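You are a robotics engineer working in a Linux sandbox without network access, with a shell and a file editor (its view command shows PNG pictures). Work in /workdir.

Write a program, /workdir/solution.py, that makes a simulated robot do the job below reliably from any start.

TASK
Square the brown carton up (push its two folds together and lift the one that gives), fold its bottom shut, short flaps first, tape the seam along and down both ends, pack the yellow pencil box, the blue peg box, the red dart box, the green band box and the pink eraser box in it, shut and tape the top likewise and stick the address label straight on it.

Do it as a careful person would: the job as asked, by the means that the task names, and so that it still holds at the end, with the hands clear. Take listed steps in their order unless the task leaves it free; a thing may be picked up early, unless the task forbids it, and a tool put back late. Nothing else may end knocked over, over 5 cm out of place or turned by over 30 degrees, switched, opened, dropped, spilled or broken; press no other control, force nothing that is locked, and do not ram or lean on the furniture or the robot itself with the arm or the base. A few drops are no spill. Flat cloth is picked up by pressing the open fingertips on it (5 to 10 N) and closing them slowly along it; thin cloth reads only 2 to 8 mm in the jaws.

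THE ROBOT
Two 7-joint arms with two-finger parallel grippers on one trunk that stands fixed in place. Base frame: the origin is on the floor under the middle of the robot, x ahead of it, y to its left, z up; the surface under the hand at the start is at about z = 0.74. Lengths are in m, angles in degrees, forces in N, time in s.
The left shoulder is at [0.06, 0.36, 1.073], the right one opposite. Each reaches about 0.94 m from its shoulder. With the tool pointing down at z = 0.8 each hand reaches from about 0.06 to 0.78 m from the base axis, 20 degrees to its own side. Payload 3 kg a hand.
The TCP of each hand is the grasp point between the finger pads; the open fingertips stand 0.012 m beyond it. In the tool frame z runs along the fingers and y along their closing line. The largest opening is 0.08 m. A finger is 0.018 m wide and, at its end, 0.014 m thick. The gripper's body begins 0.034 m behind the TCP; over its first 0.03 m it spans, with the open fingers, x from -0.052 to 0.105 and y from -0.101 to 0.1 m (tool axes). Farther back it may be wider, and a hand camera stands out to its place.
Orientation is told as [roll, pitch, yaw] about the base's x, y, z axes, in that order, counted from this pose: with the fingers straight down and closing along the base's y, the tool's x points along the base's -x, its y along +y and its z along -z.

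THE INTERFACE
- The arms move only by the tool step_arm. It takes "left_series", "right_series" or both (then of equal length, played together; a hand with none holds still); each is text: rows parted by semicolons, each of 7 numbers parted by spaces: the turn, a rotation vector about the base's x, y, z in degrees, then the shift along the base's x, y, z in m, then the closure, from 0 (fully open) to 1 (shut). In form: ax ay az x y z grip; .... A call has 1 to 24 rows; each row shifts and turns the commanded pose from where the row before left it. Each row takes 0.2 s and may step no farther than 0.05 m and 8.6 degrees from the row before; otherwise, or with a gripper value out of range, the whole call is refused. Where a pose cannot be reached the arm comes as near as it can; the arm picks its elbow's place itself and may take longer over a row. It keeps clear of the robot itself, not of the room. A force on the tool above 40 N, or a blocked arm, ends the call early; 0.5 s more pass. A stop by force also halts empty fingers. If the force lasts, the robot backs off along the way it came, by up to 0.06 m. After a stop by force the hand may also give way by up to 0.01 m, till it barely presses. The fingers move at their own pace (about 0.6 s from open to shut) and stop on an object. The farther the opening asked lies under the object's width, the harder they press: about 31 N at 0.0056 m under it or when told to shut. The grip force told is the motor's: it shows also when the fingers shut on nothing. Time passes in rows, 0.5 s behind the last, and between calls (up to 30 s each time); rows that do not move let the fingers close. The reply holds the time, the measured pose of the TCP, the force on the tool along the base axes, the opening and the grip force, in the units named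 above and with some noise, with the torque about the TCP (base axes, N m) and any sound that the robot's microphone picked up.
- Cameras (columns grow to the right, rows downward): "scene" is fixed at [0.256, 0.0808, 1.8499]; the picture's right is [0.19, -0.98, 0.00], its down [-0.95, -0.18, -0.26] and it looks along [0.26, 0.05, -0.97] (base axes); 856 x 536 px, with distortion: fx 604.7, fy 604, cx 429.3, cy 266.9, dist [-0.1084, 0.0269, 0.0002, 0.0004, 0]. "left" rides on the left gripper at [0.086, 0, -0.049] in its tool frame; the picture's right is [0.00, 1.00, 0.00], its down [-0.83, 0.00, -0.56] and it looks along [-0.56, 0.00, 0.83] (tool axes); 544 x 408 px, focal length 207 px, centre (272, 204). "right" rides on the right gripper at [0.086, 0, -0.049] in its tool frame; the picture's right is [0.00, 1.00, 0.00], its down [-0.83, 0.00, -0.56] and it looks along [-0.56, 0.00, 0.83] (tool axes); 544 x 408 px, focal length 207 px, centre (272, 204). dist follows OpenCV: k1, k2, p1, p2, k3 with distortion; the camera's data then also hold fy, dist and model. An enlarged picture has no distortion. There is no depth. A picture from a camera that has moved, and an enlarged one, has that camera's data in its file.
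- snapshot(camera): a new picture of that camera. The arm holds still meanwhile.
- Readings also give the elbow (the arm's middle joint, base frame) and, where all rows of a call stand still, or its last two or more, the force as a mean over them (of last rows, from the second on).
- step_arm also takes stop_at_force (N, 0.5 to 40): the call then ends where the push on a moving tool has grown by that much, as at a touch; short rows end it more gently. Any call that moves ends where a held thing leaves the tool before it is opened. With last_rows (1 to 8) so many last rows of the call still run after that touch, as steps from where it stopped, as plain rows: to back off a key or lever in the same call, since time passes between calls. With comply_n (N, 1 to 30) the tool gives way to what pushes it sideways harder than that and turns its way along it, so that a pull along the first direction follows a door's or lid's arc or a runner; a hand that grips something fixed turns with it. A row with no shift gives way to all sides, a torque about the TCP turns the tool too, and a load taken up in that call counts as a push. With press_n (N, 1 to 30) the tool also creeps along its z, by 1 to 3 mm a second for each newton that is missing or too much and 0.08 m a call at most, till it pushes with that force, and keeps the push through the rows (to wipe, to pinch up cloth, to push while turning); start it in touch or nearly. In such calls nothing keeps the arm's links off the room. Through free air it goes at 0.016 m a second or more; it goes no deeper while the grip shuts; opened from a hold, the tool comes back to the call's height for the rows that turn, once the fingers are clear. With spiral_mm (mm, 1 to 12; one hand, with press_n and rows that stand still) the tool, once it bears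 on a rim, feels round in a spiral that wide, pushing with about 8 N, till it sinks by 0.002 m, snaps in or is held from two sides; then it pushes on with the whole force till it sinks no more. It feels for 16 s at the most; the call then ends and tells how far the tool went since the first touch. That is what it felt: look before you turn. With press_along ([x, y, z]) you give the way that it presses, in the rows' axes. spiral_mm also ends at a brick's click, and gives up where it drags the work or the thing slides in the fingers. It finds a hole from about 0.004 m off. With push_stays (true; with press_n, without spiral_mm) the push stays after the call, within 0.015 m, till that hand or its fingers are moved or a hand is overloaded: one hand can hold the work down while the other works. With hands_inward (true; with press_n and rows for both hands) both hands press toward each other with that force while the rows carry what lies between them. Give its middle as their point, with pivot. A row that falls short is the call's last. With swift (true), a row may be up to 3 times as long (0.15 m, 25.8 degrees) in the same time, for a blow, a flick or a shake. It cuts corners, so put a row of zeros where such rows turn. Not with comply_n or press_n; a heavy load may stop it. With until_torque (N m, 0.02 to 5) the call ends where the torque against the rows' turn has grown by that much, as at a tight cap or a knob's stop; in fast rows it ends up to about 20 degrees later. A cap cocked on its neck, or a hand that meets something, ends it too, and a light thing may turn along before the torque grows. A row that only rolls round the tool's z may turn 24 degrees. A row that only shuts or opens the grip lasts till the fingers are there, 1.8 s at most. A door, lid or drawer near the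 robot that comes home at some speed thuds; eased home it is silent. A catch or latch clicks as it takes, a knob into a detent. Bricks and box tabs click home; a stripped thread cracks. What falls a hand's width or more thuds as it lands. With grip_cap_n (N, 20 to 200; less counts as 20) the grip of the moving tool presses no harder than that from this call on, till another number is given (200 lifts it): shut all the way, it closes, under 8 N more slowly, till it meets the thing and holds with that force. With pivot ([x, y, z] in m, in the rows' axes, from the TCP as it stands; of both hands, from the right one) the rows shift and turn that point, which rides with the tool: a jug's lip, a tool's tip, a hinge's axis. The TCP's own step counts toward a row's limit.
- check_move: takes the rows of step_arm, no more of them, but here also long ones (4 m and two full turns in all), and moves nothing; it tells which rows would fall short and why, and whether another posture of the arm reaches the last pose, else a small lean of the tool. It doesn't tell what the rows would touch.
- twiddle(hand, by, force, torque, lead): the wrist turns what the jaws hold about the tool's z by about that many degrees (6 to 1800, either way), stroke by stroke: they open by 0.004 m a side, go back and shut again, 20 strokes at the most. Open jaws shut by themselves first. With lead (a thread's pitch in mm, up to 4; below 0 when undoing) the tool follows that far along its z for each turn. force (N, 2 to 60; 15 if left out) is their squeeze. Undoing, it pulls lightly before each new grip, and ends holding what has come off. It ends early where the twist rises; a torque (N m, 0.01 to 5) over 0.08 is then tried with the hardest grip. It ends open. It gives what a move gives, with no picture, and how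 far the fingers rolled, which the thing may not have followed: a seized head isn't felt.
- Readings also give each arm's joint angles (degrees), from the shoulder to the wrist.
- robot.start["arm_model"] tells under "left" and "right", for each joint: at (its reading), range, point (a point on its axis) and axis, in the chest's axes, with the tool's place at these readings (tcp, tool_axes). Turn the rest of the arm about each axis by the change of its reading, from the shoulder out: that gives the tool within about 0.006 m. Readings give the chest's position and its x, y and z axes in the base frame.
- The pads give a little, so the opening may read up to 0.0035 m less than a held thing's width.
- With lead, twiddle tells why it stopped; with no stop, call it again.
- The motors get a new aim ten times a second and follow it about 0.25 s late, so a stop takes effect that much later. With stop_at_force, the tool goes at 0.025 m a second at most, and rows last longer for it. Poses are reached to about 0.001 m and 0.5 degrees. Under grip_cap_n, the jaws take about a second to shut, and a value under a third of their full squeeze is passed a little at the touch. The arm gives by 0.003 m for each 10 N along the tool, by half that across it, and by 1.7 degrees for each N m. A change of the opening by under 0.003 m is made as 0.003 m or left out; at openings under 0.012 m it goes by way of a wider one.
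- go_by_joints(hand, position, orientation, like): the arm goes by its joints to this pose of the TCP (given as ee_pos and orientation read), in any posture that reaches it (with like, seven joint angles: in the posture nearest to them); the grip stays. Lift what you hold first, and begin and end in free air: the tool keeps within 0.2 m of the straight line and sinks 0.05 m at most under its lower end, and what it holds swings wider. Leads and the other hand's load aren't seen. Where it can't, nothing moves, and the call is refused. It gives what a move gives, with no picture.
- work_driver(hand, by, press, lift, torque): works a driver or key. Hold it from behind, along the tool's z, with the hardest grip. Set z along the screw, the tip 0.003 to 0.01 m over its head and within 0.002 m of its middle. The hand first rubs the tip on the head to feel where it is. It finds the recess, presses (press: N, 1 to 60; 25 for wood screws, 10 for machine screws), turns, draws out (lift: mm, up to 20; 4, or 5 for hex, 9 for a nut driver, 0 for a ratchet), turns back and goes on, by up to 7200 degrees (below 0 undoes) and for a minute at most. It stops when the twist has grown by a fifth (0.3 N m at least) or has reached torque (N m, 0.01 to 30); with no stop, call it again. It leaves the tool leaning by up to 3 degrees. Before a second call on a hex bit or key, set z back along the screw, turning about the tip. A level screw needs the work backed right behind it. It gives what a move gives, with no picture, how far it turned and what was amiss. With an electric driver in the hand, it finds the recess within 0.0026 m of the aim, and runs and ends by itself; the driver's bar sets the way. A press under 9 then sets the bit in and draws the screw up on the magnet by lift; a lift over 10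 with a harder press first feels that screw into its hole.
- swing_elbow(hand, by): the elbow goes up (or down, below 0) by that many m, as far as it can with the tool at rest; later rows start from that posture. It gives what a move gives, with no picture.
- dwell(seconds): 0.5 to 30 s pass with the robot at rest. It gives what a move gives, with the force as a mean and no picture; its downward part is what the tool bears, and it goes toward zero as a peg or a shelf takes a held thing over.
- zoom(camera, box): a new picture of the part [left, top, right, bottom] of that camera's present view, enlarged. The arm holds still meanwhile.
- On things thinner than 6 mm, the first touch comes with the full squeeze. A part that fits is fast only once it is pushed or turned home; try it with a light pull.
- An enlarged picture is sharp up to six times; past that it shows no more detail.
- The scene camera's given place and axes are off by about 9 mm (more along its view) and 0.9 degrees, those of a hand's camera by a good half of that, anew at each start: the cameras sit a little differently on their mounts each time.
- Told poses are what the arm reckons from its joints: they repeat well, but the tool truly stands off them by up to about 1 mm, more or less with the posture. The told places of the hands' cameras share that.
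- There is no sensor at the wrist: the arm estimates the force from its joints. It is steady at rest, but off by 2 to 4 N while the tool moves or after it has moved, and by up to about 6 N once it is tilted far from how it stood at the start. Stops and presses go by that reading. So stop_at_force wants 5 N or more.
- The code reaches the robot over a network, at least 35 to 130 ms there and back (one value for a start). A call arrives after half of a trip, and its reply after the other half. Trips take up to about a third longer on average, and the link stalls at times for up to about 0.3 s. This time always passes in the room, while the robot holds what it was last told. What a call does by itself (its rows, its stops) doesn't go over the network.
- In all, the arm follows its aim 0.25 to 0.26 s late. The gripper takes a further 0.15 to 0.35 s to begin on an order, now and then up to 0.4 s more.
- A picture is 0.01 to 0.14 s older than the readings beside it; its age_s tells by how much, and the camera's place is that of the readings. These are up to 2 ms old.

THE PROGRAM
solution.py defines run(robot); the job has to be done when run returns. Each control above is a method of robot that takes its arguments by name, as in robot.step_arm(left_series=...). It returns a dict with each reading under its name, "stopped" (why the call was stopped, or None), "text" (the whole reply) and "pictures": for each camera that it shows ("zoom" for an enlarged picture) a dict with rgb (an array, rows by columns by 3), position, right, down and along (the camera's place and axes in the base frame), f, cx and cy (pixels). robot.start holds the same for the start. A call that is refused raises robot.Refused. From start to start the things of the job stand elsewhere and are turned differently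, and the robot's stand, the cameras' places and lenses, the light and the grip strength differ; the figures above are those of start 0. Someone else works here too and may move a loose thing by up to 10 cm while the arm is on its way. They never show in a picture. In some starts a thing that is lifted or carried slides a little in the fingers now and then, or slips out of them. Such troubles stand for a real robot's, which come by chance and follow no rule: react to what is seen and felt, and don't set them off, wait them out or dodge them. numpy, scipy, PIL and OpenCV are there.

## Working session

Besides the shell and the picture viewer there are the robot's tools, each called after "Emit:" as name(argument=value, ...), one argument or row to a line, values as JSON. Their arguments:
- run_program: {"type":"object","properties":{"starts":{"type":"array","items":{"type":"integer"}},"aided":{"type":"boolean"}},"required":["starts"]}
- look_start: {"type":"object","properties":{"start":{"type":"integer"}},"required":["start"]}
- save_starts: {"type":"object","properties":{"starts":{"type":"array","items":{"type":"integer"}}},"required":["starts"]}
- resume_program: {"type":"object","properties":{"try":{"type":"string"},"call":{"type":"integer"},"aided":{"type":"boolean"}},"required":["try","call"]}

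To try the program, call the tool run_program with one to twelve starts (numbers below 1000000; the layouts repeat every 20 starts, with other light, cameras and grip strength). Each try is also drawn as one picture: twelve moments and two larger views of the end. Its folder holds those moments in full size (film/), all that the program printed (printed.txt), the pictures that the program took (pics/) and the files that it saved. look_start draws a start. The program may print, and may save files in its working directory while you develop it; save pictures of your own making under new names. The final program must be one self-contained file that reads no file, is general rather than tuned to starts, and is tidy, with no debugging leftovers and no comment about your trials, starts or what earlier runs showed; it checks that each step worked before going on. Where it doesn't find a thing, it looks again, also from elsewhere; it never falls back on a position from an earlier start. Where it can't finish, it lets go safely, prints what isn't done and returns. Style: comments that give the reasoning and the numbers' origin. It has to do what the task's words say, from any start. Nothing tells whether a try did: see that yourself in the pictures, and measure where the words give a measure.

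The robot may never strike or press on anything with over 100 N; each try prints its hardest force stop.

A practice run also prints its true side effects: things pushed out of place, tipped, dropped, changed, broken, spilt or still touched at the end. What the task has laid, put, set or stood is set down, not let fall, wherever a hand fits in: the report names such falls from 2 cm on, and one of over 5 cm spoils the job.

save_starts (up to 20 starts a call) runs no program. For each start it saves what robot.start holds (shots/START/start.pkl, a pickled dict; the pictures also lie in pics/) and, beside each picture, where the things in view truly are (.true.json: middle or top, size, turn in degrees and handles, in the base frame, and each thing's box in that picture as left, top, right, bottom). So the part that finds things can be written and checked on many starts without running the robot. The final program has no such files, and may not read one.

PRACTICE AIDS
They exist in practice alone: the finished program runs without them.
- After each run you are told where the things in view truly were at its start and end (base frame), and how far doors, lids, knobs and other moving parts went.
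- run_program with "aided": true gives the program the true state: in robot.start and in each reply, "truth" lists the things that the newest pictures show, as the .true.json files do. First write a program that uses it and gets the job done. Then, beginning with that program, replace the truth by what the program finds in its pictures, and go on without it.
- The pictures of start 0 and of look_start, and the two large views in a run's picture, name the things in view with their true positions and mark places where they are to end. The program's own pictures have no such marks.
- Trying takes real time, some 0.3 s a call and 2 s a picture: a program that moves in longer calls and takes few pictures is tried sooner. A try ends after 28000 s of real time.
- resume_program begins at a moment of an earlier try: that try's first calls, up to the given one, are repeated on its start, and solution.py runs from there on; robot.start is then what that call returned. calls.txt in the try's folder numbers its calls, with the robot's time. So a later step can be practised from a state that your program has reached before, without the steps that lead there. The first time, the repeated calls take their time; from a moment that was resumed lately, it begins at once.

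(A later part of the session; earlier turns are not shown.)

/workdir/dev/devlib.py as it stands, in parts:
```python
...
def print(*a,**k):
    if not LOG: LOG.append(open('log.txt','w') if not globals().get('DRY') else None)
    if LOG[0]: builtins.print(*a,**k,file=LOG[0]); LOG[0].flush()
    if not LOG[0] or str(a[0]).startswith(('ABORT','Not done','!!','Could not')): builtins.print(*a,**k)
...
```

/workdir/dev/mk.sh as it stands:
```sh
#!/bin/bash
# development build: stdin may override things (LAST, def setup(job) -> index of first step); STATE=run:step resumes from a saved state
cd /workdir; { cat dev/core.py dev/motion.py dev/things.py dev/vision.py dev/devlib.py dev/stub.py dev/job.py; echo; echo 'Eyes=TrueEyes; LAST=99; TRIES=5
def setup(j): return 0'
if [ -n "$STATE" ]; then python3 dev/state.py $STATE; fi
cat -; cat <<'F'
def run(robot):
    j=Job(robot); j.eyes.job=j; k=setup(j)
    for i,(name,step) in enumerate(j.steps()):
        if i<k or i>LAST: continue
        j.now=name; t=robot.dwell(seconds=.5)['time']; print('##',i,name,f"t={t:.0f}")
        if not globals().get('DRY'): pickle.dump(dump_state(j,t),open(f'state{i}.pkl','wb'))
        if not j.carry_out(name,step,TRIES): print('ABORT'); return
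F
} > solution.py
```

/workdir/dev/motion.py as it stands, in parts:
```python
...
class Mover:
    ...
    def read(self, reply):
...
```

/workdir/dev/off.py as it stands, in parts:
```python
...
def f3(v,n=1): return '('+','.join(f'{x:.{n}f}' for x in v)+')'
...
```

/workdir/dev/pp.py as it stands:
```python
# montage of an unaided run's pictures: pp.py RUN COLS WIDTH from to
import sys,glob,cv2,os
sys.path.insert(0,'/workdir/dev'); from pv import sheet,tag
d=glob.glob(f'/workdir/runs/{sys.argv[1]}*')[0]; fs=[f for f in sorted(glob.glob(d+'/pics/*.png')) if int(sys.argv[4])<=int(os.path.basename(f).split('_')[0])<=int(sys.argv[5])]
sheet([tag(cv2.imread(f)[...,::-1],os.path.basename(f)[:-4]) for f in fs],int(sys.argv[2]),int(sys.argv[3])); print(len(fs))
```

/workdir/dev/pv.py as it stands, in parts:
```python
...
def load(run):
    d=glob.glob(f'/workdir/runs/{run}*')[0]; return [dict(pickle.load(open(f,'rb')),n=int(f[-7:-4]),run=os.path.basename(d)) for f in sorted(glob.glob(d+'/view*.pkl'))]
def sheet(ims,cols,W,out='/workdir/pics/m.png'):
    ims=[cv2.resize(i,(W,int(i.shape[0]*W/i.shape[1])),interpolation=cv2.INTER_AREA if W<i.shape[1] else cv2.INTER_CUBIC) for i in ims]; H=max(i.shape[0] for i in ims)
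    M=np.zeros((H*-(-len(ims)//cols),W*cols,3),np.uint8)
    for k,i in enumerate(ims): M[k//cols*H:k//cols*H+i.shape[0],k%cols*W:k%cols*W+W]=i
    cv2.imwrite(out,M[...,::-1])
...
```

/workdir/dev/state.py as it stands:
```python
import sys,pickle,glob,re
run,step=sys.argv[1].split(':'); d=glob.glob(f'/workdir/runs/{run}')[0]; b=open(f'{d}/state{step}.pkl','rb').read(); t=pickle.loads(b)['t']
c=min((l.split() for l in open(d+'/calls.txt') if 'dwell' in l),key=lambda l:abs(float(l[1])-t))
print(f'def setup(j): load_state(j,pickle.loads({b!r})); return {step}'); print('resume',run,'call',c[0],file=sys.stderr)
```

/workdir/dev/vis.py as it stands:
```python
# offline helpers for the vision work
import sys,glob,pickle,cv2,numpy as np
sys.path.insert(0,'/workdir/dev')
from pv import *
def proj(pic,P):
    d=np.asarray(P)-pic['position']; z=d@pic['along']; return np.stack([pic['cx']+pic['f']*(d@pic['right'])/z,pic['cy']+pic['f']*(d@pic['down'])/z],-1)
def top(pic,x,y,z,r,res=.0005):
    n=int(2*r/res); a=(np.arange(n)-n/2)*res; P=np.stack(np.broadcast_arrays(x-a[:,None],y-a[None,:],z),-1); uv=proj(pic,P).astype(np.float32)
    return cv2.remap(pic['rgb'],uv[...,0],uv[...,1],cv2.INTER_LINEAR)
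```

View /workdir/pics/m.png

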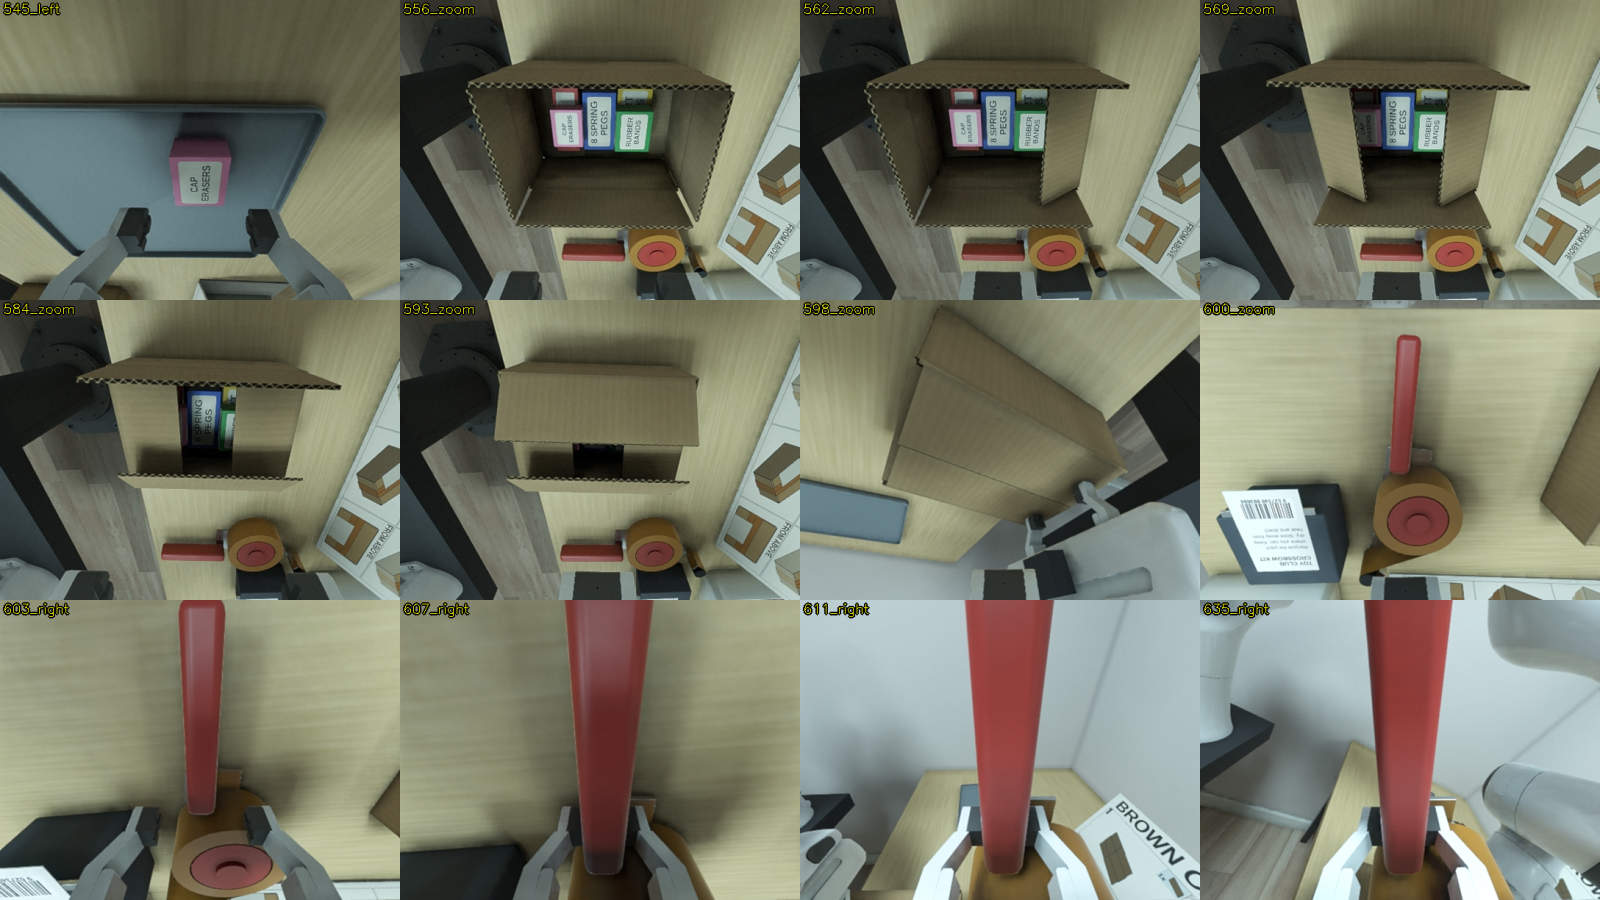

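```bash
cd /workdir; python3 dev/pp.py 113_start139 4 400 666 735
```

```text
11
```

View /workdir/pics/m.png

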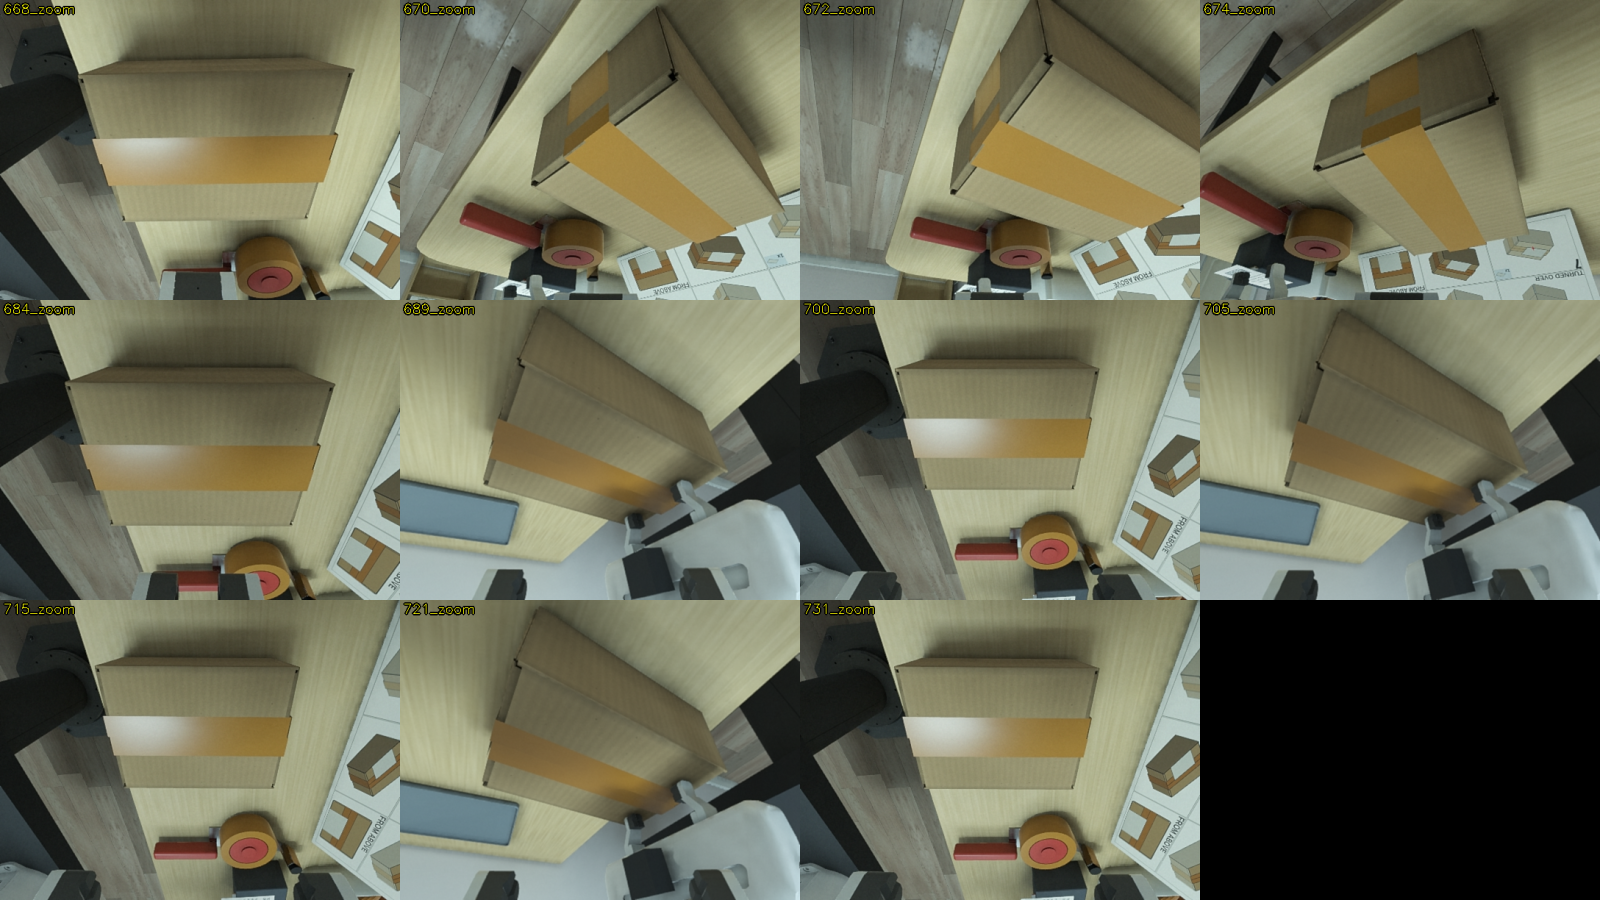

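```bash
cd /workdir; echo 'LAST=13; TRIES=4' | dev/mk.sh
```

```text
(no output)
```

Emit:
run_program(
  starts=[139],
  aided=true,
)

```text
start 139: the program ran to its end; ended at 815 s after 448 calls; force stops 0; side effects: none; picture: runs/114_start139/film.png
truly, at the start (base frame, m): brown carton middle [0.536, 0.148, 0.742], turned -73.0 degrees; yellow pencil box middle [0.64, 0.357, 0.754], turned 93.0 degrees; brown carton inside top [0.498, 0.136, 0.813], turned -73.0 degrees; blue peg box middle [0.725, 0.358, 0.76], turned 93.0 degrees; red dart box middle [0.81, 0.365, 0.755], turned 93.0 degrees; green band box middle [0.67, 0.468, 0.761], turned 93.0 degrees; pink eraser box middle [0.77, 0.472, 0.757], turned 93.0 degrees; address label middle [0.613, -0.371, 0.815], turned -88.0 degrees; brown carton back bottom flap middle [0.5, -0.01, 0.751], turned to 0.0 degrees (shut 90.0, open 0.0); brown carton back wall middle [0.577, 0.015, 0.751], turned to 178.0 degrees (shut 90.0, open 0.0); brown carton front bottom flap middle [0.458, 0.124, 0.742], turned to 0.0 degrees (shut 90.0, open 0.0); brown carton left bottom flap middle [0.453, 0.154, 0.748], turned to 0.0 degrees (shut 90.0, open 0.0); red tape gun middle [0.574, -0.22, 0.769], turned -4.0 degrees; brown carton left wall middle [0.527, 0.177, 0.748], turned to 2.0 degrees (shut 90.0, open 0.0); grey stock tray middle [0.723, 0.408, 0.746], turned 93.0 degrees; brown carton left top flap middle [0.601, 0.2, 0.748], turned to 0.0 degrees (shut 90.0, open 0.0)
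truly, at the end (base frame, m): brown carton middle [0.529, 0.119, 0.787], turned -3.0 degrees; yellow pencil box middle [0.569, 0.046, 0.757], turned 87.0 degrees; brown carton inside top [0.526, 0.047, 0.748], turned -3.0 degrees; blue peg box middle [0.521, 0.048, 0.759], turned 87.0 degrees; red dart box middle [0.476, 0.051, 0.758], turned 87.0 degrees; green band box middle [0.567, 0.044, 0.784], turned 87.0 degrees; pink eraser box middle [0.479, 0.05, 0.782], turned 87.0 degrees; address label middle [0.613, -0.371, 0.815], turned -88.0 degrees; red tape gun middle [0.575, -0.218, 0.769], turned -4.0 degrees; brown carton right top flap middle [0.592, 0.043, 0.829], turned to 89.8 degrees (shut 90.0, open 0.0); brown carton front top flap middle [0.528, 0.083, 0.833], turned to 90.1 degrees (shut 90.0, open 0.0); brown carton right wall middle [0.628, 0.041, 0.787], turned to 89.7 degrees (shut 90.0, open 0.0); brown carton back top flap middle [0.524, 0.011, 0.833], turned to 90.0 degrees (shut 90.0, open 0.0); label feeder middle [0.639, -0.371, 0.777], turned -88.0 degrees; brown carton back wall middle [0.522, -0.025, 0.787], turned to 90.3 degrees (shut 90.0, open 0.0); brown carton right bottom flap middle [0.592, 0.043, 0.745], turned to 89.7 degrees (shut 90.0, open 0.0)
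truly, parts that move: brown carton back bottom flap turns from 90 (shut) to 0 (open) degrees: 0 at the start, -1.5 to 90.1 on the way, 90 at the end; brown carton back wall turns from 90 (shut) to 0 (open) degrees: 178 at the start, 45 to 178 on the way, 90.3 at the end; brown carton front bottom flap turns from 90 (shut) to 0 (open) degrees: 0 at the start, -1.3 to 90.1 on the way, 90 at the end; brown carton left bottom flap turns from 90 (shut) to 0 (open) degrees: 0 at the start, 0 to 108.5 on the way, 89.7 at the end; brown carton left wall turns from 90 (shut) to 0 (open) degrees: 2 at the start, 2 to 135 on the way, 89.7 at the end; brown carton left top flap turns from 90 (shut) to 0 (open) degrees: 0 at the start, 0 to 109.8 on the way, 89.8 at the end; brown carton front top flap turns from 90 (shut) to 0 (open) degrees: 0 at the start, 0 to 90.1 on the way, 90.1 at the end; brown carton back top flap turns from 90 (shut) to 0 (open) degrees: 0 at the start, -0.5 to 90.1 on the way, 90 at the end
Could not pack the blue peg box: the blue peg box has been moved
```

```bash
cd /workdir; awk '/^## 4/,/^## 5/' runs/114_start139/log.txt | cut -c1-150; awk '/^## 13/,0' runs/114_start139/log.txt | cut -c1-150
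```

```text
## 4 tape the bottom t=236
[shut] |L (466,62,919) e(0.3,-1.1,5.7) F(-2.2,0.5,13.6) w62.9
   standing (0.541,0.062) d(1,-3) yaw 1.6 skew 0.0 (90,90,90,90) q0.60 err (0.3,0.1) 0.1 -0.1 
   dark 0.74
  !way right (-44,-1,59,135,3,50,13) (-33,-1,48,135,2,50,13)
    gun20 (0.535,-0.234,0.768) -4 
[gun 31.2] |R (534,-234,768) e(-0.6,0.1,0.1) F(-1.9,-0.6,6.1) w21.9
  !plan right tape (1.45,20.76,3.03,8.20,0.32) (0.4,0.7,0.0,0.7,1.0) (-29,59,78,91,57,41,59) -> (-38,64,81,111,69,33,51)
   in hand (0.5,0.2,0.1)
[(86.0,-126.0,-39.0) M -0.20] |R (689,68,1042) e(-0.2,0.5,0.1) F(0.3,-0.9,-3.1) w21.9
[(86.0,-108.0,-39.0) M 0.56] |R (672,66,1042) e(0.9,-0.6,0.2) F(6.1,-0.8,-3.3) w21.9 rip
[(86.0,-106.0,-4.0) M 0.58] |R (670,66,1076) e(1.3,-0.8,-0.6) F(4.7,0.0,-4.1) w22.0 rip
[(100.0,-88.0,13.0) M -0.43] |R (693,67,1086) e(0.1,0.1,3.5) F(2.1,-0.9,3.8) w21.9 rip
[(100.0,0.0,13.0) M -0.58] |R (605,65,1087) e(0.5,0.2,3.6) F(0.9,-0.3,5.1) w21.9 rip rip
  !way left (15,1,4,129,9,54,-49) (21,1,-2,129,9,54,-49)
[(55.0,60.0,12.0) M 0.26] |R (409,60,1081) e(-0.0,0.8,2.1) F(1.5,-0.8,3.9) w21.9 rip rip rip
   in hand (-1.3,0.4,0.1)
[(25.0,100.0,13.0) M 0.40] |R (298,56,1021) e(0.1,-0.1,-0.9) F(0.5,-1.3,2.3) w21.9 rip rip
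[(22.0,118.0,-12.0) M -0.40] |R (274,56,988) e(-0.6,0.2,-1.4) F(-0.8,-1.6,-2.9) w21.9 rip
[(22.0,112.0,-14.0) M -0.87] |R (278,56,985) e(-2.9,0.7,-1.9) F(-5.4,-1.7,-2.7) w21.9 rip
[(22.0,112.0,-36.0) M -1.06] |R (279,56,964) e(-2.1,0.6,-1.5) F(-6.6,-1.7,-2.7) w22.0 rip
[(48.0,117.0,-36.0) M -0.47] |R (332,58,1019) e(-0.8,0.5,-1.3) F(0.6,-0.6,-2.7) w22.0
[(48.0,115.0,-36.0) M -0.71] |R (333,58,1019) e(-1.9,0.9,-1.2) F(-1.8,-1.6,-2.0) w22.0 snap
[(60.0,140.0,70.0) M -0.26] |R (343,58,1141) e(-0.9,0.2,-1.3) F(0.5,0.4,-3.5) w22.0
[laid] |R (535,-234,768) e(-0.2,-0.3,0.0) F(1.2,0.3,-2.8) w21.9
   standing (0.542,0.067) d(1,5) yaw 2.8 skew 0.0 (90,90,90,90) q0.58 err (-0.6,6.2) 0.1 -0.3 
## 5 lay the carton down t=358
## 13 tape the top t=695
  !way left (37,-2,2,144,-14,29,47) (31,-2,8,144,-14,29,47)
[shut] |L (449,55,850) e(0.6,-0.9,5.3) F(-0.2,0.3,13.9) w63.1
   standing (0.523,0.047) d(1,-4) yaw -3.2 skew 0.0 (90,90,90,90) q0.55 err (0.5,-0.3) 0.5 0.2 
   dark 0.75
  !way right (-38,-1,53,135,3,50,13) (-24,-1,39,135,2,50,13)
    gun75 (0.535,-0.233,0.768) -4 
[gun 30.5] |R (535,-233,768) e(-0.1,-0.1,0.0) F(-0.4,-0.1,1.8) w21.9
  !plan right tape (1.53,21.73,2.39,8.25,0.31) (0.4,1.0,0.4,1.0,1.0) (-34,56,74,102,72,40,43) -> (-39,62,75,117,83,36,35)
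   in hand (-0.3,-0.2,-0.0)
[(86.0,-126.0,-39.0) M -0.28] |R (671,40,973) e(0.0,0.1,-0.2) F(-0.3,-1.3,-2.4) w21.9
[(86.0,-108.0,-39.0) M 0.39] |R (654,40,973) e(1.0,-0.6,0.0) F(4.7,-1.5,-2.9) w21.9 rip
[(86.0,-106.0,-4.0) M 0.78] |R (652,40,1008) e(1.4,-0.8,0.3) F(5.1,-1.5,-3.5) w22.0 rip
[(100.0,-88.0,13.0) M -0.47] |R (675,40,1018) e(0.8,-0.1,3.3) F(1.1,-1.1,4.4) w21.9 rip
[(100.0,0.0,13.0) M -0.62] |R (587,45,1017) e(0.3,0.5,2.5) F(1.7,-1.6,5.8) w21.9 rip rip
[(55.0,60.0,12.0) M 0.29] |R (391,56,1012) e(-0.4,0.2,1.2) F(2.5,-1.4,4.3) w21.9 rip rip rip
   in hand (-1.3,0.7,0.0)
[(25.0,100.0,13.0) M -0.15] |R (279,62,952) e(-0.9,0.1,-1.1) F(0.5,-0.1,-0.6) w21.9 rip rip
[(22.0,118.0,-12.0) M -0.67] |R (255,63,920) e(-1.6,-0.1,-0.9) F(-3.0,-0.9,-2.7) w21.9
[(22.0,112.0,-14.0) M -0.95] |R (260,63,918) e(-2.7,0.1,-1.0) F(-7.3,-0.9,-2.6) w22.0 rip
[(22.0,112.0,-36.0) M -0.71] |R (260,63,896) e(-3.1,0.1,-1.1) F(-5.0,-1.0,-2.6) w22.0 rip
[(48.0,117.0,-36.0) M -0.42] |R (314,60,951) e(-0.9,-0.1,-1.2) F(-0.2,-0.2,-4.5) w22.0
[(48.0,115.0,-36.0) M -0.46] |R (316,59,951) e(-1.1,-0.4,-1.7) F(-0.6,-0.1,-4.0) w22.0
[(50.0,114.0,-36.0) M -0.76] |R (322,60,954) e(-1.7,0.3,-1.2) F(-3.3,0.8,-2.8) w22.0 snap
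[(60.0,140.0,70.0) M -0.43] |R (325,60,1072) e(-1.2,0.4,-1.4) F(-0.4,-1.2,-3.5) w22.0
  !way right (19,1,-5,130,3,56,16) (6,2,8,130,2,57,17)
[laid] |R (535,-233,768) e(-0.2,-0.1,0.1) F(2.0,0.5,-2.2) w21.9
   standing (0.526,0.053) d(3,6) yaw -2.5 skew 0.0 (90,90,90,90) q0.60 err (0.2,6.1) 0.3 0.0 
```

```bash
cd /workdir; python3 dev/pp.py 113_start139 5 320 118 330; sed -n 118,200p runs/113_start139/calls.txt | awk '{printf "%s:%s:%s ",$1,$2,substr($4,1,4)}'
```

```text
30
118:248.9:snap 119:252.4:step 120:255.8:go_b 121:255.9:snap 122:257.7:step 123:258.8:dwel 124:260.4:step 125:261.6:dwel 126:263.6:step 127:264.7:dwel 128:265.9:step 129:267.0:dwel 130:268.0:step 131:269.1:dwel 132:270.7:step 133:271.8:dwel 134:272.6:step 135:273.7:dwel 136:274.5:step 137:275.6:dwel 138:276.4:step 139:277.5:dwel 140:278.3:step 141:279.4:dwel 142:281.4:step 143:282.5:dwel 144:283.9:step 145:285.0:dwel 146:286.8:step 147:290.3:go_b 148:293.8:step 149:295.0:step 150:296.1:dwel 151:297.1:step 152:298.7:step 153:299.8:dwel 154:301.8:step 155:303.5:go_b 156:305.5:go_b 157:308.5:go_b 158:308.7:zoom 159:314.0:go_b 160:315.5:step 161:318.3:step 162:322.1:go_b 163:322.1:zoom 164:331.5:go_b 165:331.6:zoom 166:333.8:go_b 167:335.0:step 168:335.1:snap 169:336.7:step 170:338.1:step 171:339.2:dwel 172:339.4:snap 173:342.8:step 174:343.8:step 175:344.9:dwel 176:346.9:step 177:348.5:step 178:349.6:dwel 179:351.6:step 180:354.0:go_b 181:355.6:go_b 182:358.6:go_b 183:358.7:zoom 184:364.0:go_b 185:367.1:go_b 186:367.2:zoom 187:369.2:go_b 188:370.6:step 189:373.4:step 190:377.0:go_b 191:377.1:zoom 192:386.9:go_b 193:387.0:zoom 194:394.2:go_b 195:394.3:zoom 196:395.9:go_b 197:397.7:step 198:397.8:snap 199:398.9:step 200:400.3:step 
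```

View /workdir/pics/m.png

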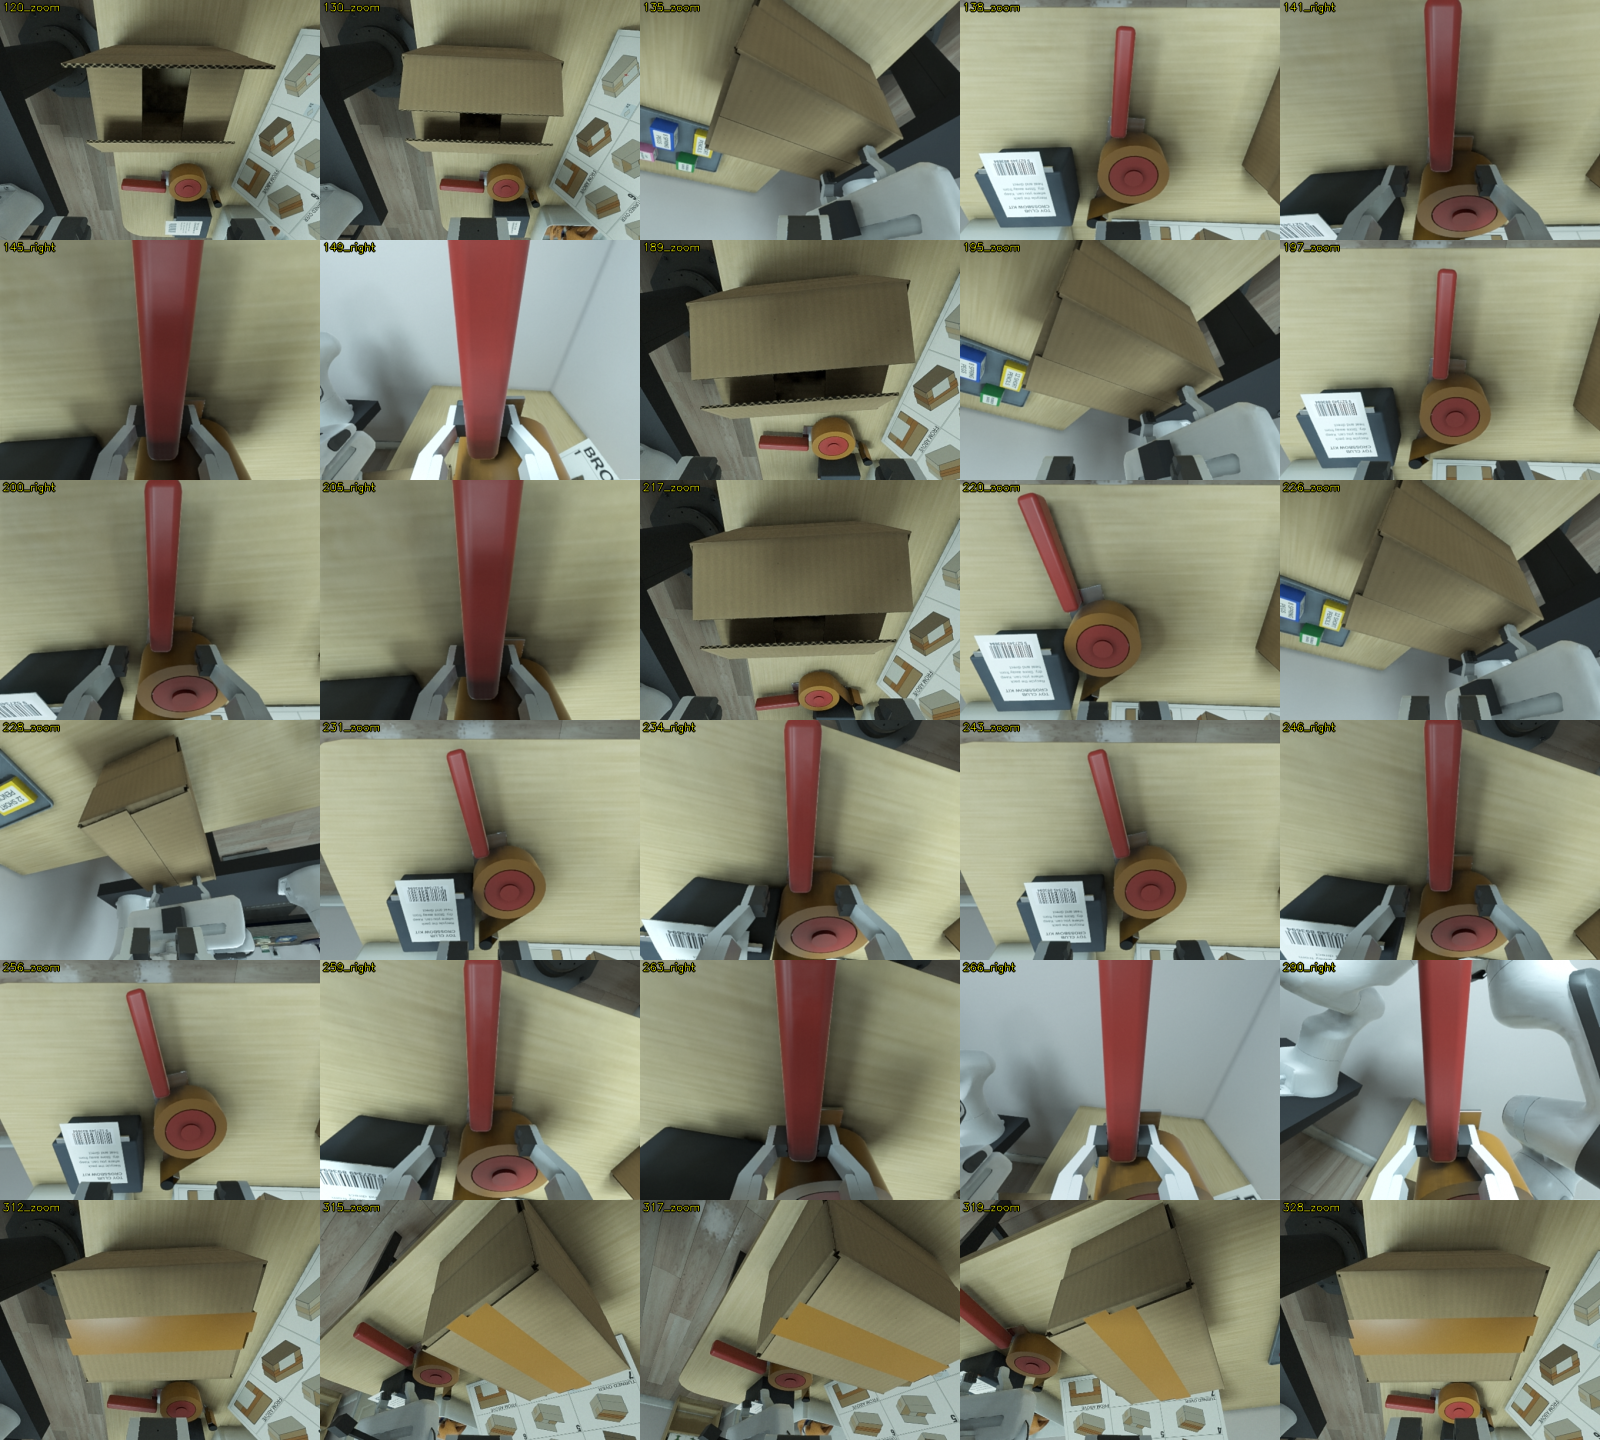

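```bash
cd /workdir; for f in runs/{09,10,11}*/log.txt; do awk -v f=$f '/^##/{s=$2} /in hand/{gsub(/[(),]/," "); a=$3<0?-$3:$3; b=$4<0?-$4:$4; c=$5<0?-$5:$5; if(a>5||b>2||c>1.3) print substr(f,6,13),s,$3,$4,$5}' $f; done; grep -h "Could not" runs/{10,11}*/printed.txt | cut -c1-110 | sed 's/the [a-z]* [a-z]* box/BOX/g' | sort | uniq -c | sort -rn | head -30; cat dev/thandle.py
```

```text
107_start119/ 4 0.2 0.2 3.2
108_start126/ 4 0.0 -0.3 2.8
108_start126/ 4 0.0 -0.5 2.8
      7 Could not tape the top: a flap has slipped past the finger that holds it down
      5 Could not tape the bottom: no tape shows on the far end
      5 Could not pack BOX: the arm was stopped: stopped in row 4 (left hand): the force on the tool
      4 Could not stick the label on: the right arm finds no clear way to [0.43 0.02 0.97]
      3 Could not tape the top: the tape gun has slipped out of the fingers
      2 Could not tape the bottom: the tape gun has slipped out of the fingers
      2 Could not tape the bottom: the tape does not take hold on the far end
      2 Could not fold the top shut: the arm was stopped: stopped in row 4 (right hand): the force on the tool passed 
      2 Could not fold the top shut: the arm was stopped: stopped in row 11 (left hand): the force on the tool passed 
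      1 Could not tape the top: the left arm finds no clear way to [ 0.4  -0.05  0.95]
      1 Could not tape the top: the left arm finds no clear way to [ 0.39 -0.04  0.95]
      1 Could not tape the top: the left arm finds no clear way to [ 0.39 -0.    0.95]
      1 Could not tape the top: the left arm finds no clear way to [ 0.38 -0.07  0.95]
      1 Could not tape the top: no tape shows on the near end
      1 Could not tape the bottom: no tape shows on the near end
      1 Could not tape the bottom: a flap has slipped past the finger that holds it down
      1 Could not stick the label on: the right arm finds no clear way to [0.42 0.02 0.97]
      1 Could not square the carton: the arm was stopped: stopped in row 2 (right hand): the force on the tool passed 
      1 Could not pack BOX: the left arm finds no clear way to [0.51 0.05 0.96]
      1 Could not pack BOX: BOX has slipped out of the fingers
      1 Could not pack BOX: BOX has been moved
      1 Could not fold the top shut: the arm was stopped: stopped in row 17 (left hand): the force on the tool passed 
exec(open('/workdir/dev/off.py').read())
import os
C=pickle.load(open('/workdir/dev/cal.pkl','rb'))
for run in sys.argv[1:] or RUNS[:11]+['081_start0','081_start4','081_start11','081_start13']:
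    e,V=calviews(run) if run in C else views(run); out=[]
    for v in V:
        if v.rec.get('kind')!='handle': continue
        for k,c in v.rec.get('cams',{}).items(): vars(e.cameras[k]).update(c)
        h=e.handle(v); low=v.tool[0][2]<.8
        if h is None: out.append('None'); continue
        if low: h0=h; out.append(f'\n  G{f3(h[0][::2]*1e3,0)}{turn_between(np.eye(3),h[1])[1]:.1f} r{e.dbg[0]} {e.dbg[1]:.2f}'); continue
        Q=h[1]@h0[1].T; sl=h[0]-Q@h0[0]; ro=sl+Q@GUN_IN_HAND[0]-GUN_IN_HAND[0]
        out.append(f'| {f3(sl[::2]*1e3)} {turn_between(np.eye(3),Q)[1]:.1f} ro{f3(ro[::2]*1e3,0)} r{e.dbg[0]} {e.dbg[1]:.2f}')
    if out: print(run,*out)
```

```bash
cd /workdir; awk '/^## 4/,/^## 5/' runs/107_start119/log.txt | cut -c1-120 | head -36; echo; awk '/^## 4/,/^## 5/' runs/108_start126/log.txt | cut -c1-120 | head -24; cat dev/off.py
```

```text
## 4 tape the bottom t=197
[shut] |L (448,62,919) e(0.2,-1.3,5.6) F(1.4,-2.4,11.1) w62.9
   standing (0.522,0.061) d(-0,0) yaw -2.6 skew 0.0 (90,90,90,90) q0.63 err (-0.7,1.5) -0.4 -0.1 
   dark 0.73
  !way right (-46,-1,61,135,3,50,13) (-38,-0,52,135,2,50,13)
    gun19 (0.536,-0.234,0.768) -4 
[gun 37.2] |R (536,-234,768) e(-0.5,0.1,0.3) F(-0.8,0.3,1.7) w22.0
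  !plan right tape (1.65,20.92,3.03,8.26,0.29) (0.4,1.0,0.0,1.0,1.0) (-34,55,80,99,68,37,51) -> (-40,61,83,116,82,30,41)
   in hand (0.2,0.2,3.2)
[(86.0,-126.0,-39.0) M 0.03] |R (669,55,1041) e(-0.5,-0.4,-0.0) F(-2.5,-1.9,-5.0) w22.0
[(86.0,-108.0,-39.0) M 0.87] |R (653,56,1042) e(1.4,-0.0,0.8) F(2.5,-2.2,-4.1) w22.0
[(86.0,-105.0,-39.0) M 1.10] |R (650,56,1042) e(1.3,-0.7,1.1) F(3.8,-1.2,-4.3) w22.0
[(86.0,-103.0,-4.0) M 0.94] |R (648,57,1076) e(1.7,-0.1,-0.1) F(2.5,-1.3,-5.6) w22.3
[(86.0,-126.0,-4.0) M -0.11] |R (669,55,1076) e(-0.1,-0.6,-0.7) F(-3.4,-1.9,-4.0) w22.0
[(86.0,-126.0,-39.0) M 0.10] |R (668,56,1041) e(-0.8,-0.1,-0.3) F(-2.6,-3.0,-4.3) w22.0
[(86.0,-108.0,-39.0) M 0.93] |R (652,56,1042) e(1.2,-0.3,0.4) F(2.7,-1.9,-5.3) w22.0
[(86.0,-105.0,-39.0) M 1.22] |R (650,56,1042) e(1.7,-1.1,0.7) F(3.4,-1.4,-4.4) w22.0
[(86.0,-102.0,-39.0) M 1.14] |R (648,56,1042) e(2.3,-1.0,0.8) F(2.9,-1.5,-3.8) w22.3
[(86.0,-99.0,-39.0) M 1.17] |R (645,56,1042) e(2.3,-0.9,0.4) F(3.2,-1.1,-3.5) w22.3
[(86.0,-96.0,-39.0) M 1.15] |R (642,56,1042) e(2.4,-1.4,0.8) F(3.4,-2.6,-4.2) w22.6
[(86.0,-94.0,-4.0) M 1.15] |R (639,56,1077) e(2.0,-0.9,0.4) F(4.2,-1.6,-6.1) w22.9
[(86.0,-126.0,-4.0) M 0.02] |R (669,56,1076) e(-0.7,-0.2,-0.5) F(-2.9,-3.0,-4.5) w22.0
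Could not tape the bottom: the tape does not take hold on the far end
[] |L (448,62,918) e(-0.3,-1.3,4.5) F(-2.1,-0.4,7.9) w63.5 |R (669,56,1076) e(-0.7,-0.2,-0.5) F(-2.9,-3.0,-4.5) w22.0
   q (35,2,3,145,-17,24,51) (27,30,-7,100,112,78,43)
    {'right wall': 87.2, 'back wall': 92.8} [[0.521, 0.139, 0.856], -177.0, 90]
[laid] |R (536,-234,768) e(-0.4,0.2,0.4) F(0.5,0.6,-3.6) w22.0
  !way left (-25,1,56,122,-1,57,-61) (-19,1,50,122,-0,57,-61)
   standing (0.519,0.066) d(-2,5) yaw 2.4 skew 0.0 (85,85,54,47) q0.69 err (-1.7,-0.6) 0.1 -2.3 (-4,-4,2,-6)
[shut] |L (446,63,918) e(0.1,-0.6,4.9) F(0.7,-0.5,9.8) w63.2
   standing (0.519,0.067) d(-1,1) yaw 0.8 skew 0.0 (90,90,90,90) q0.57 err (-2.3,-0.1) -1.8 -2.6 
   dark 0.73
  !way right (-41,-1,56,135,3,50,13) (-26,-1,40,135,2,50,13)
    gun25 (0.538,-0.234,0.768) -4 
[gun 37.0] |R (538,-234,768) e(-0.2,-0.1,-0.3) F(1.4,1.0,1.1) w22.0
  !plan right tape (1.54,20.45,3.03,8.34,0.28) (0.4,0.7,0.0,0.7,1.0) (-32,57,80,97,62,38,55) -> (-39,63,83,115,75,31,46)

## 4 tape the bottom t=220
[shut] |L (449,60,919) e(0.3,-1.5,5.9) F(-0.6,-1.3,10.9) w62.6
   standing (0.522,0.063) d(-0,-1) yaw 1.6 skew 0.0 (90,90,90,90) q0.66 err (0.0,-0.5) -0.1 -0.1 
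   dark 0.75
    gun18 (0.524,-0.349,0.768) 8 err (-0.5,2.1,0.0) -0.2
   gun shift 0.01
  !way right (9,-5,-7,140,-0,50,3) (2,-5,0,140,0,50,2)
    gun20 (0.523,-0.338,0.768) 8 err (-0.9,2.0,0.0) -0.3
[gun 32.8] |R (522,-338,768) e(-0.6,-0.3,0.1) F(-1.1,-1.0,0.6) w22.0
  !plan right tape (1.46,16.70,3.03,8.37,0.29) (0.4,0.7,0.0,0.7,1.0) (-32,59,81,96,59,39,57) -> (-39,65,83,115,71,30,49)
   in hand (0.0,-0.3,2.8)
[(86.0,-126.0,-39.0) M 0.10] |R (670,69,1041) e(0.3,0.1,-0.0) F(-3.4,0.2,-3.1) w22.0
[(86.0,-108.0,-39.0) M 0.81] |R (653,68,1042) e(1.1,-0.2,0.3) F(2.3,-0.4,-2.4) w22.0 rip
[(86.0,-106.0,-4.0) M 1.04] |R (651,67,1076) e(1.4,-1.2,-0.3) F(1.9,-0.4,-2.8) w22.0 rip
[(100.0,-88.0,13.0) M 0.00] |R (674,68,1085) e(-0.0,-0.1,1.8) F(-2.7,0.2,5.6) w22.0 rip
[(100.0,0.0,13.0) M -0.27] |R (585,66,1084) e(-0.4,-0.0,1.4) F(-1.8,-0.5,6.8) w22.0 rip rip
[(55.0,60.0,12.0) M 0.49] |R (390,62,1080) e(-0.4,0.7,1.0) F(-2.1,0.1,5.8) w22.0 rip rip rip
   in hand (0.0,-0.5,2.8)
[(25.0,100.0,13.0) M 0.21] |R (278,58,1020) e(-0.8,-0.2,-1.6) F(-3.8,0.5,1.2) w22.0 rip rip
[(22.0,118.0,-12.0) M -0.22] |R (255,57,988) e(-0.5,0.0,-0.8) F(-4.3,0.1,-1.1) w22.0
[(22.0,112.0,-14.0) M -0.59] |R (259,57,985) e(-2.9,-0.2,-1.9) F(-9.7,-0.2,-1.1) w22.0 rip
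[(22.0,112.0,-36.0) M -0.56] |R (259,57,964) e(-2.8,-0.1,-1.2) F(-9.0,0.4,0.0) w22.0 rip
[(48.0,117.0,-36.0) M -0.09] |R (314,58,1020) e(-0.3,-0.9,-1.1) F(-4.5,0.8,-2.8) w22.0
[(48.0,115.0,-36.0) M -0.09] |R (316,58,1019) e(-0.5,-0.3,-1.5) F(-5.2,0.3,-2.3) w22.0 snap
# offline: the final code's namespace + saved views
import sys,json,types,time; sys.path.insert(0,'/workdir/dev')
from vis import *
for _f in ('core','things','vision'): exec(compile(open(f'/workdir/dev/{_f}.py').read(),_f+'.py','exec'))
np.set_printoptions(precision=4, suppress=True, linewidth=200)
def f3(v,n=1): return '('+','.join(f'{x:.{n}f}' for x in v)+')'
def mkview(v,cam=None):
    w=View(types.SimpleNamespace(name=v['arm'],measured=v['pose'],width=v.get('widths',{}).get(v['arm'],.08)),v['pic'],cam or Camera()); w.rec=v; return w
def views(run):
    e=Eyes(None); return e,[mkview(v,e.cameras[v['arm']]) for v in load(run)]
def old(g): return g and Carton(g['x'],g['y'],g['yaw'],g['skew'],g.get('stance') or (LYING if g['lying'] else STANDING),g['flaps'])
def true_flat(T):
    P=[];A=[]
    for k,o in (('brown carton',.07),('back wall',-.07),('left wall',.1),('right wall',-.1)):
        if k in T: P.append((np.array(T[k]['centre'][:2]),o))
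    for k,t in T.items():
        if k.endswith('wall'): a=np.array(t['axis'][:2]); A.append(a*np.sign(a[0]))
        if k.endswith('flap'): a=np.array(t['axis'][:2]); a=a*np.sign(a[1]); A.append(vec(a[1],-a[0]))
    if not A or not P: return None
    a=unit(np.mean(A,0)); e=vec(-a[1],a[0]); c=np.mean([p-e*o for p,o in P],0)
    return Carton(*c,np.degrees(np.arctan2(a[1],a[0])),88,FLAT)
def drawn(v,c,k=2,gain=1.2):
    im=cv2.resize(np.clip(v.rgb*gain,0,255).astype(np.uint8),None,fx=k,fy=k,interpolation=cv2.INTER_CUBIC)
    if c is not None:
        o=Outline(v,c if isinstance(c,np.ndarray) else c.slabs()); s=o.support()[0]
        for p,q in zip(o.pixels,s): cv2.circle(im,tuple((p*k-.5).round().astype(int).tolist()),1,(0,255,0) if q>.45 else (255,0,0),-1)
    return im
RUNS=['080_start0','080_start5','080_start11','080_start13','080_start18','077_start0','077_start2','077_start10','077_start11','077_start13','077_start17','073_start6','073_start2','073_start10']
def calviews(run):
    e,V=views(run); C=pickle.load(open('/workdir/dev/cal.pkl','rb'))[run]
    for k in C: vars(e.cameras[k]).update(C[k])
    return e,V
def refviews(run):
    e,V=calviews(run); x=pickle.load(open('/workdir/dev/ref.pkl','rb'))[run][0]; e.cameras['left'].mount,e.cameras['right'].mount=x[:6],x[6:12]; return e,V
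def snapped(v,slabs,k=3,crop=True):
    o=Outline(v,slabs,.008).snap(3); g=200/np.percentile(v.rgb,90)
    im=cv2.resize(np.clip(v.rgb*g,0,255).astype(np.uint8),None,fx=k,fy=k,interpolation=cv2.INTER_CUBIC)
    for p,q,t in zip(o.pixels,o.found,o.trust):
        cv2.circle(im,tuple((p*k-.5).round().astype(int).tolist()),2,(255,0,0),-1)
        if t>.5: cv2.circle(im,tuple((q*k-.5).round().astype(int).tolist()),1,(0,0,255),-1)
    lo,hi=np.maximum(0,o.pixels.min(0)*k-30).astype(int),(o.pixels.max(0)*k+30).astype(int); return im[lo[1]:hi[1],lo[0]:hi[0]] if crop else im
```

```bash
cd /workdir; cat > /tmp/h.py <<'E'
exec(open('/workdir/dev/off.py').read())
ims=[]
for run in sys.argv[1:]:
    for v in load(run):
        if v.get('kind')!='handle': continue
        t=v['truth'].get('red tape gun'); P,R=v['pose']
        print(run,v['n'],v['step'][:12],None if v['answer'] is None else f3(v['answer']*(1e3,1e3,1)),t and f3((np.array(t['centre'])-P)@R*1e3), t and {k:x for k,x in t.items() if k not in('name','centre','box')})
        ims.append(tag(v['pic']['rgb'],f"{run} {v['n']}"))
sheet(ims[:5],3,544)
E
python3 /tmp/h.py 107_start119 108_start126 | cut -c1-220
```

```text
107_start119 21 tape the bot (-0.0,-18.9,-8.1) (-36.8,17.8,-5.8) {'size': [0.307, 0.125, 0.058], 'yaw': -4.0, 'tilt': 0, 'foot_top_z': [0.74, 0.798], 'handles': [[0.479, -0.231, 0.769]]}
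107_start119 22 tape the bot (0.2,-18.7,-4.9) (-36.5,17.2,-3.7) {'size': [0.307, 0.125, 0.058], 'yaw': 34.0, 'tilt': 93, 'foot_top_z': [0.986, 1.304], 'handles': [[0.665, 0.053, 1.236]]}
107_start119 27 tape the bot (0.1,-19.6,-8.2) (-36.4,17.7,-6.5) {'size': [0.307, 0.125, 0.058], 'yaw': -4.0, 'tilt': 0, 'foot_top_z': [0.74, 0.798], 'handles': [[0.481, -0.23, 0.769]]}
107_start119 28 tape the bot (-0.4,-18.8,-8.1) (-36.1,16.9,-6.8) {'size': [0.307, 0.125, 0.058], 'yaw': 1.0, 'tilt': 90, 'foot_top_z': [0.988, 1.303], 'handles': [[0.662, 0.069, 1.237]]}
107_start119 29 tape the bot (-1.9,-18.7,-7.9) (-36.4,17.6,-6.9) {'size': [0.307, 0.125, 0.058], 'yaw': 1.0, 'tilt': 90, 'foot_top_z': [0.899, 1.221], 'handles': [[0.353, 0.066, 1.125]]}
107_start119 76 tape the top (0.3,-19.2,-8.5) (-36.5,17.5,-6.1) {'size': [0.307, 0.125, 0.058], 'yaw': -4.0, 'tilt': 0, 'foot_top_z': [0.74, 0.798], 'handles': [[0.482, -0.23, 0.769]]}
107_start119 77 tape the top (-1.6,-18.3,-8.0) (-36.9,17.7,-6.8) {'size': [0.307, 0.125, 0.058], 'yaw': -2.0, 'tilt': 90, 'foot_top_z': [0.919, 1.234], 'handles': [[0.662, 0.037, 1.168]]}
107_start119 78 tape the top (-3.0,-18.0,-7.8) (-36.5,17.2,-6.1) {'size': [0.307, 0.125, 0.058], 'yaw': -3.0, 'tilt': 90, 'foot_top_z': [0.83, 1.152], 'handles': [[0.354, 0.05, 1.056]]}
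108_start126 22 tape the bot (nan,-21.4,-7.9) (-35.7,17.5,-6.1) {'size': [0.307, 0.125, 0.058], 'yaw': 8.0, 'tilt': 0, 'foot_top_z': [0.74, 0.798], 'handles': [[0.466, -0.345, 0.769]]}
108_start126 23 tape the bot (nan,-21.6,-5.1) (-35.9,17.6,-4.0) {'size': [0.307, 0.125, 0.058], 'yaw': 33.0, 'tilt': 93, 'foot_top_z': [0.986, 1.304], 'handles': [[0.666, 0.065, 1.237]]}
108_start126 24 tape the bot (nan,-21.9,-5.1) (-36.1,17.4,-5.0) {'size': [0.307, 0.125, 0.058], 'yaw': 1.0, 'tilt': 90, 'foot_top_z': [0.899, 1.221], 'handles': [[0.356, 0.06, 1.126]]}
```

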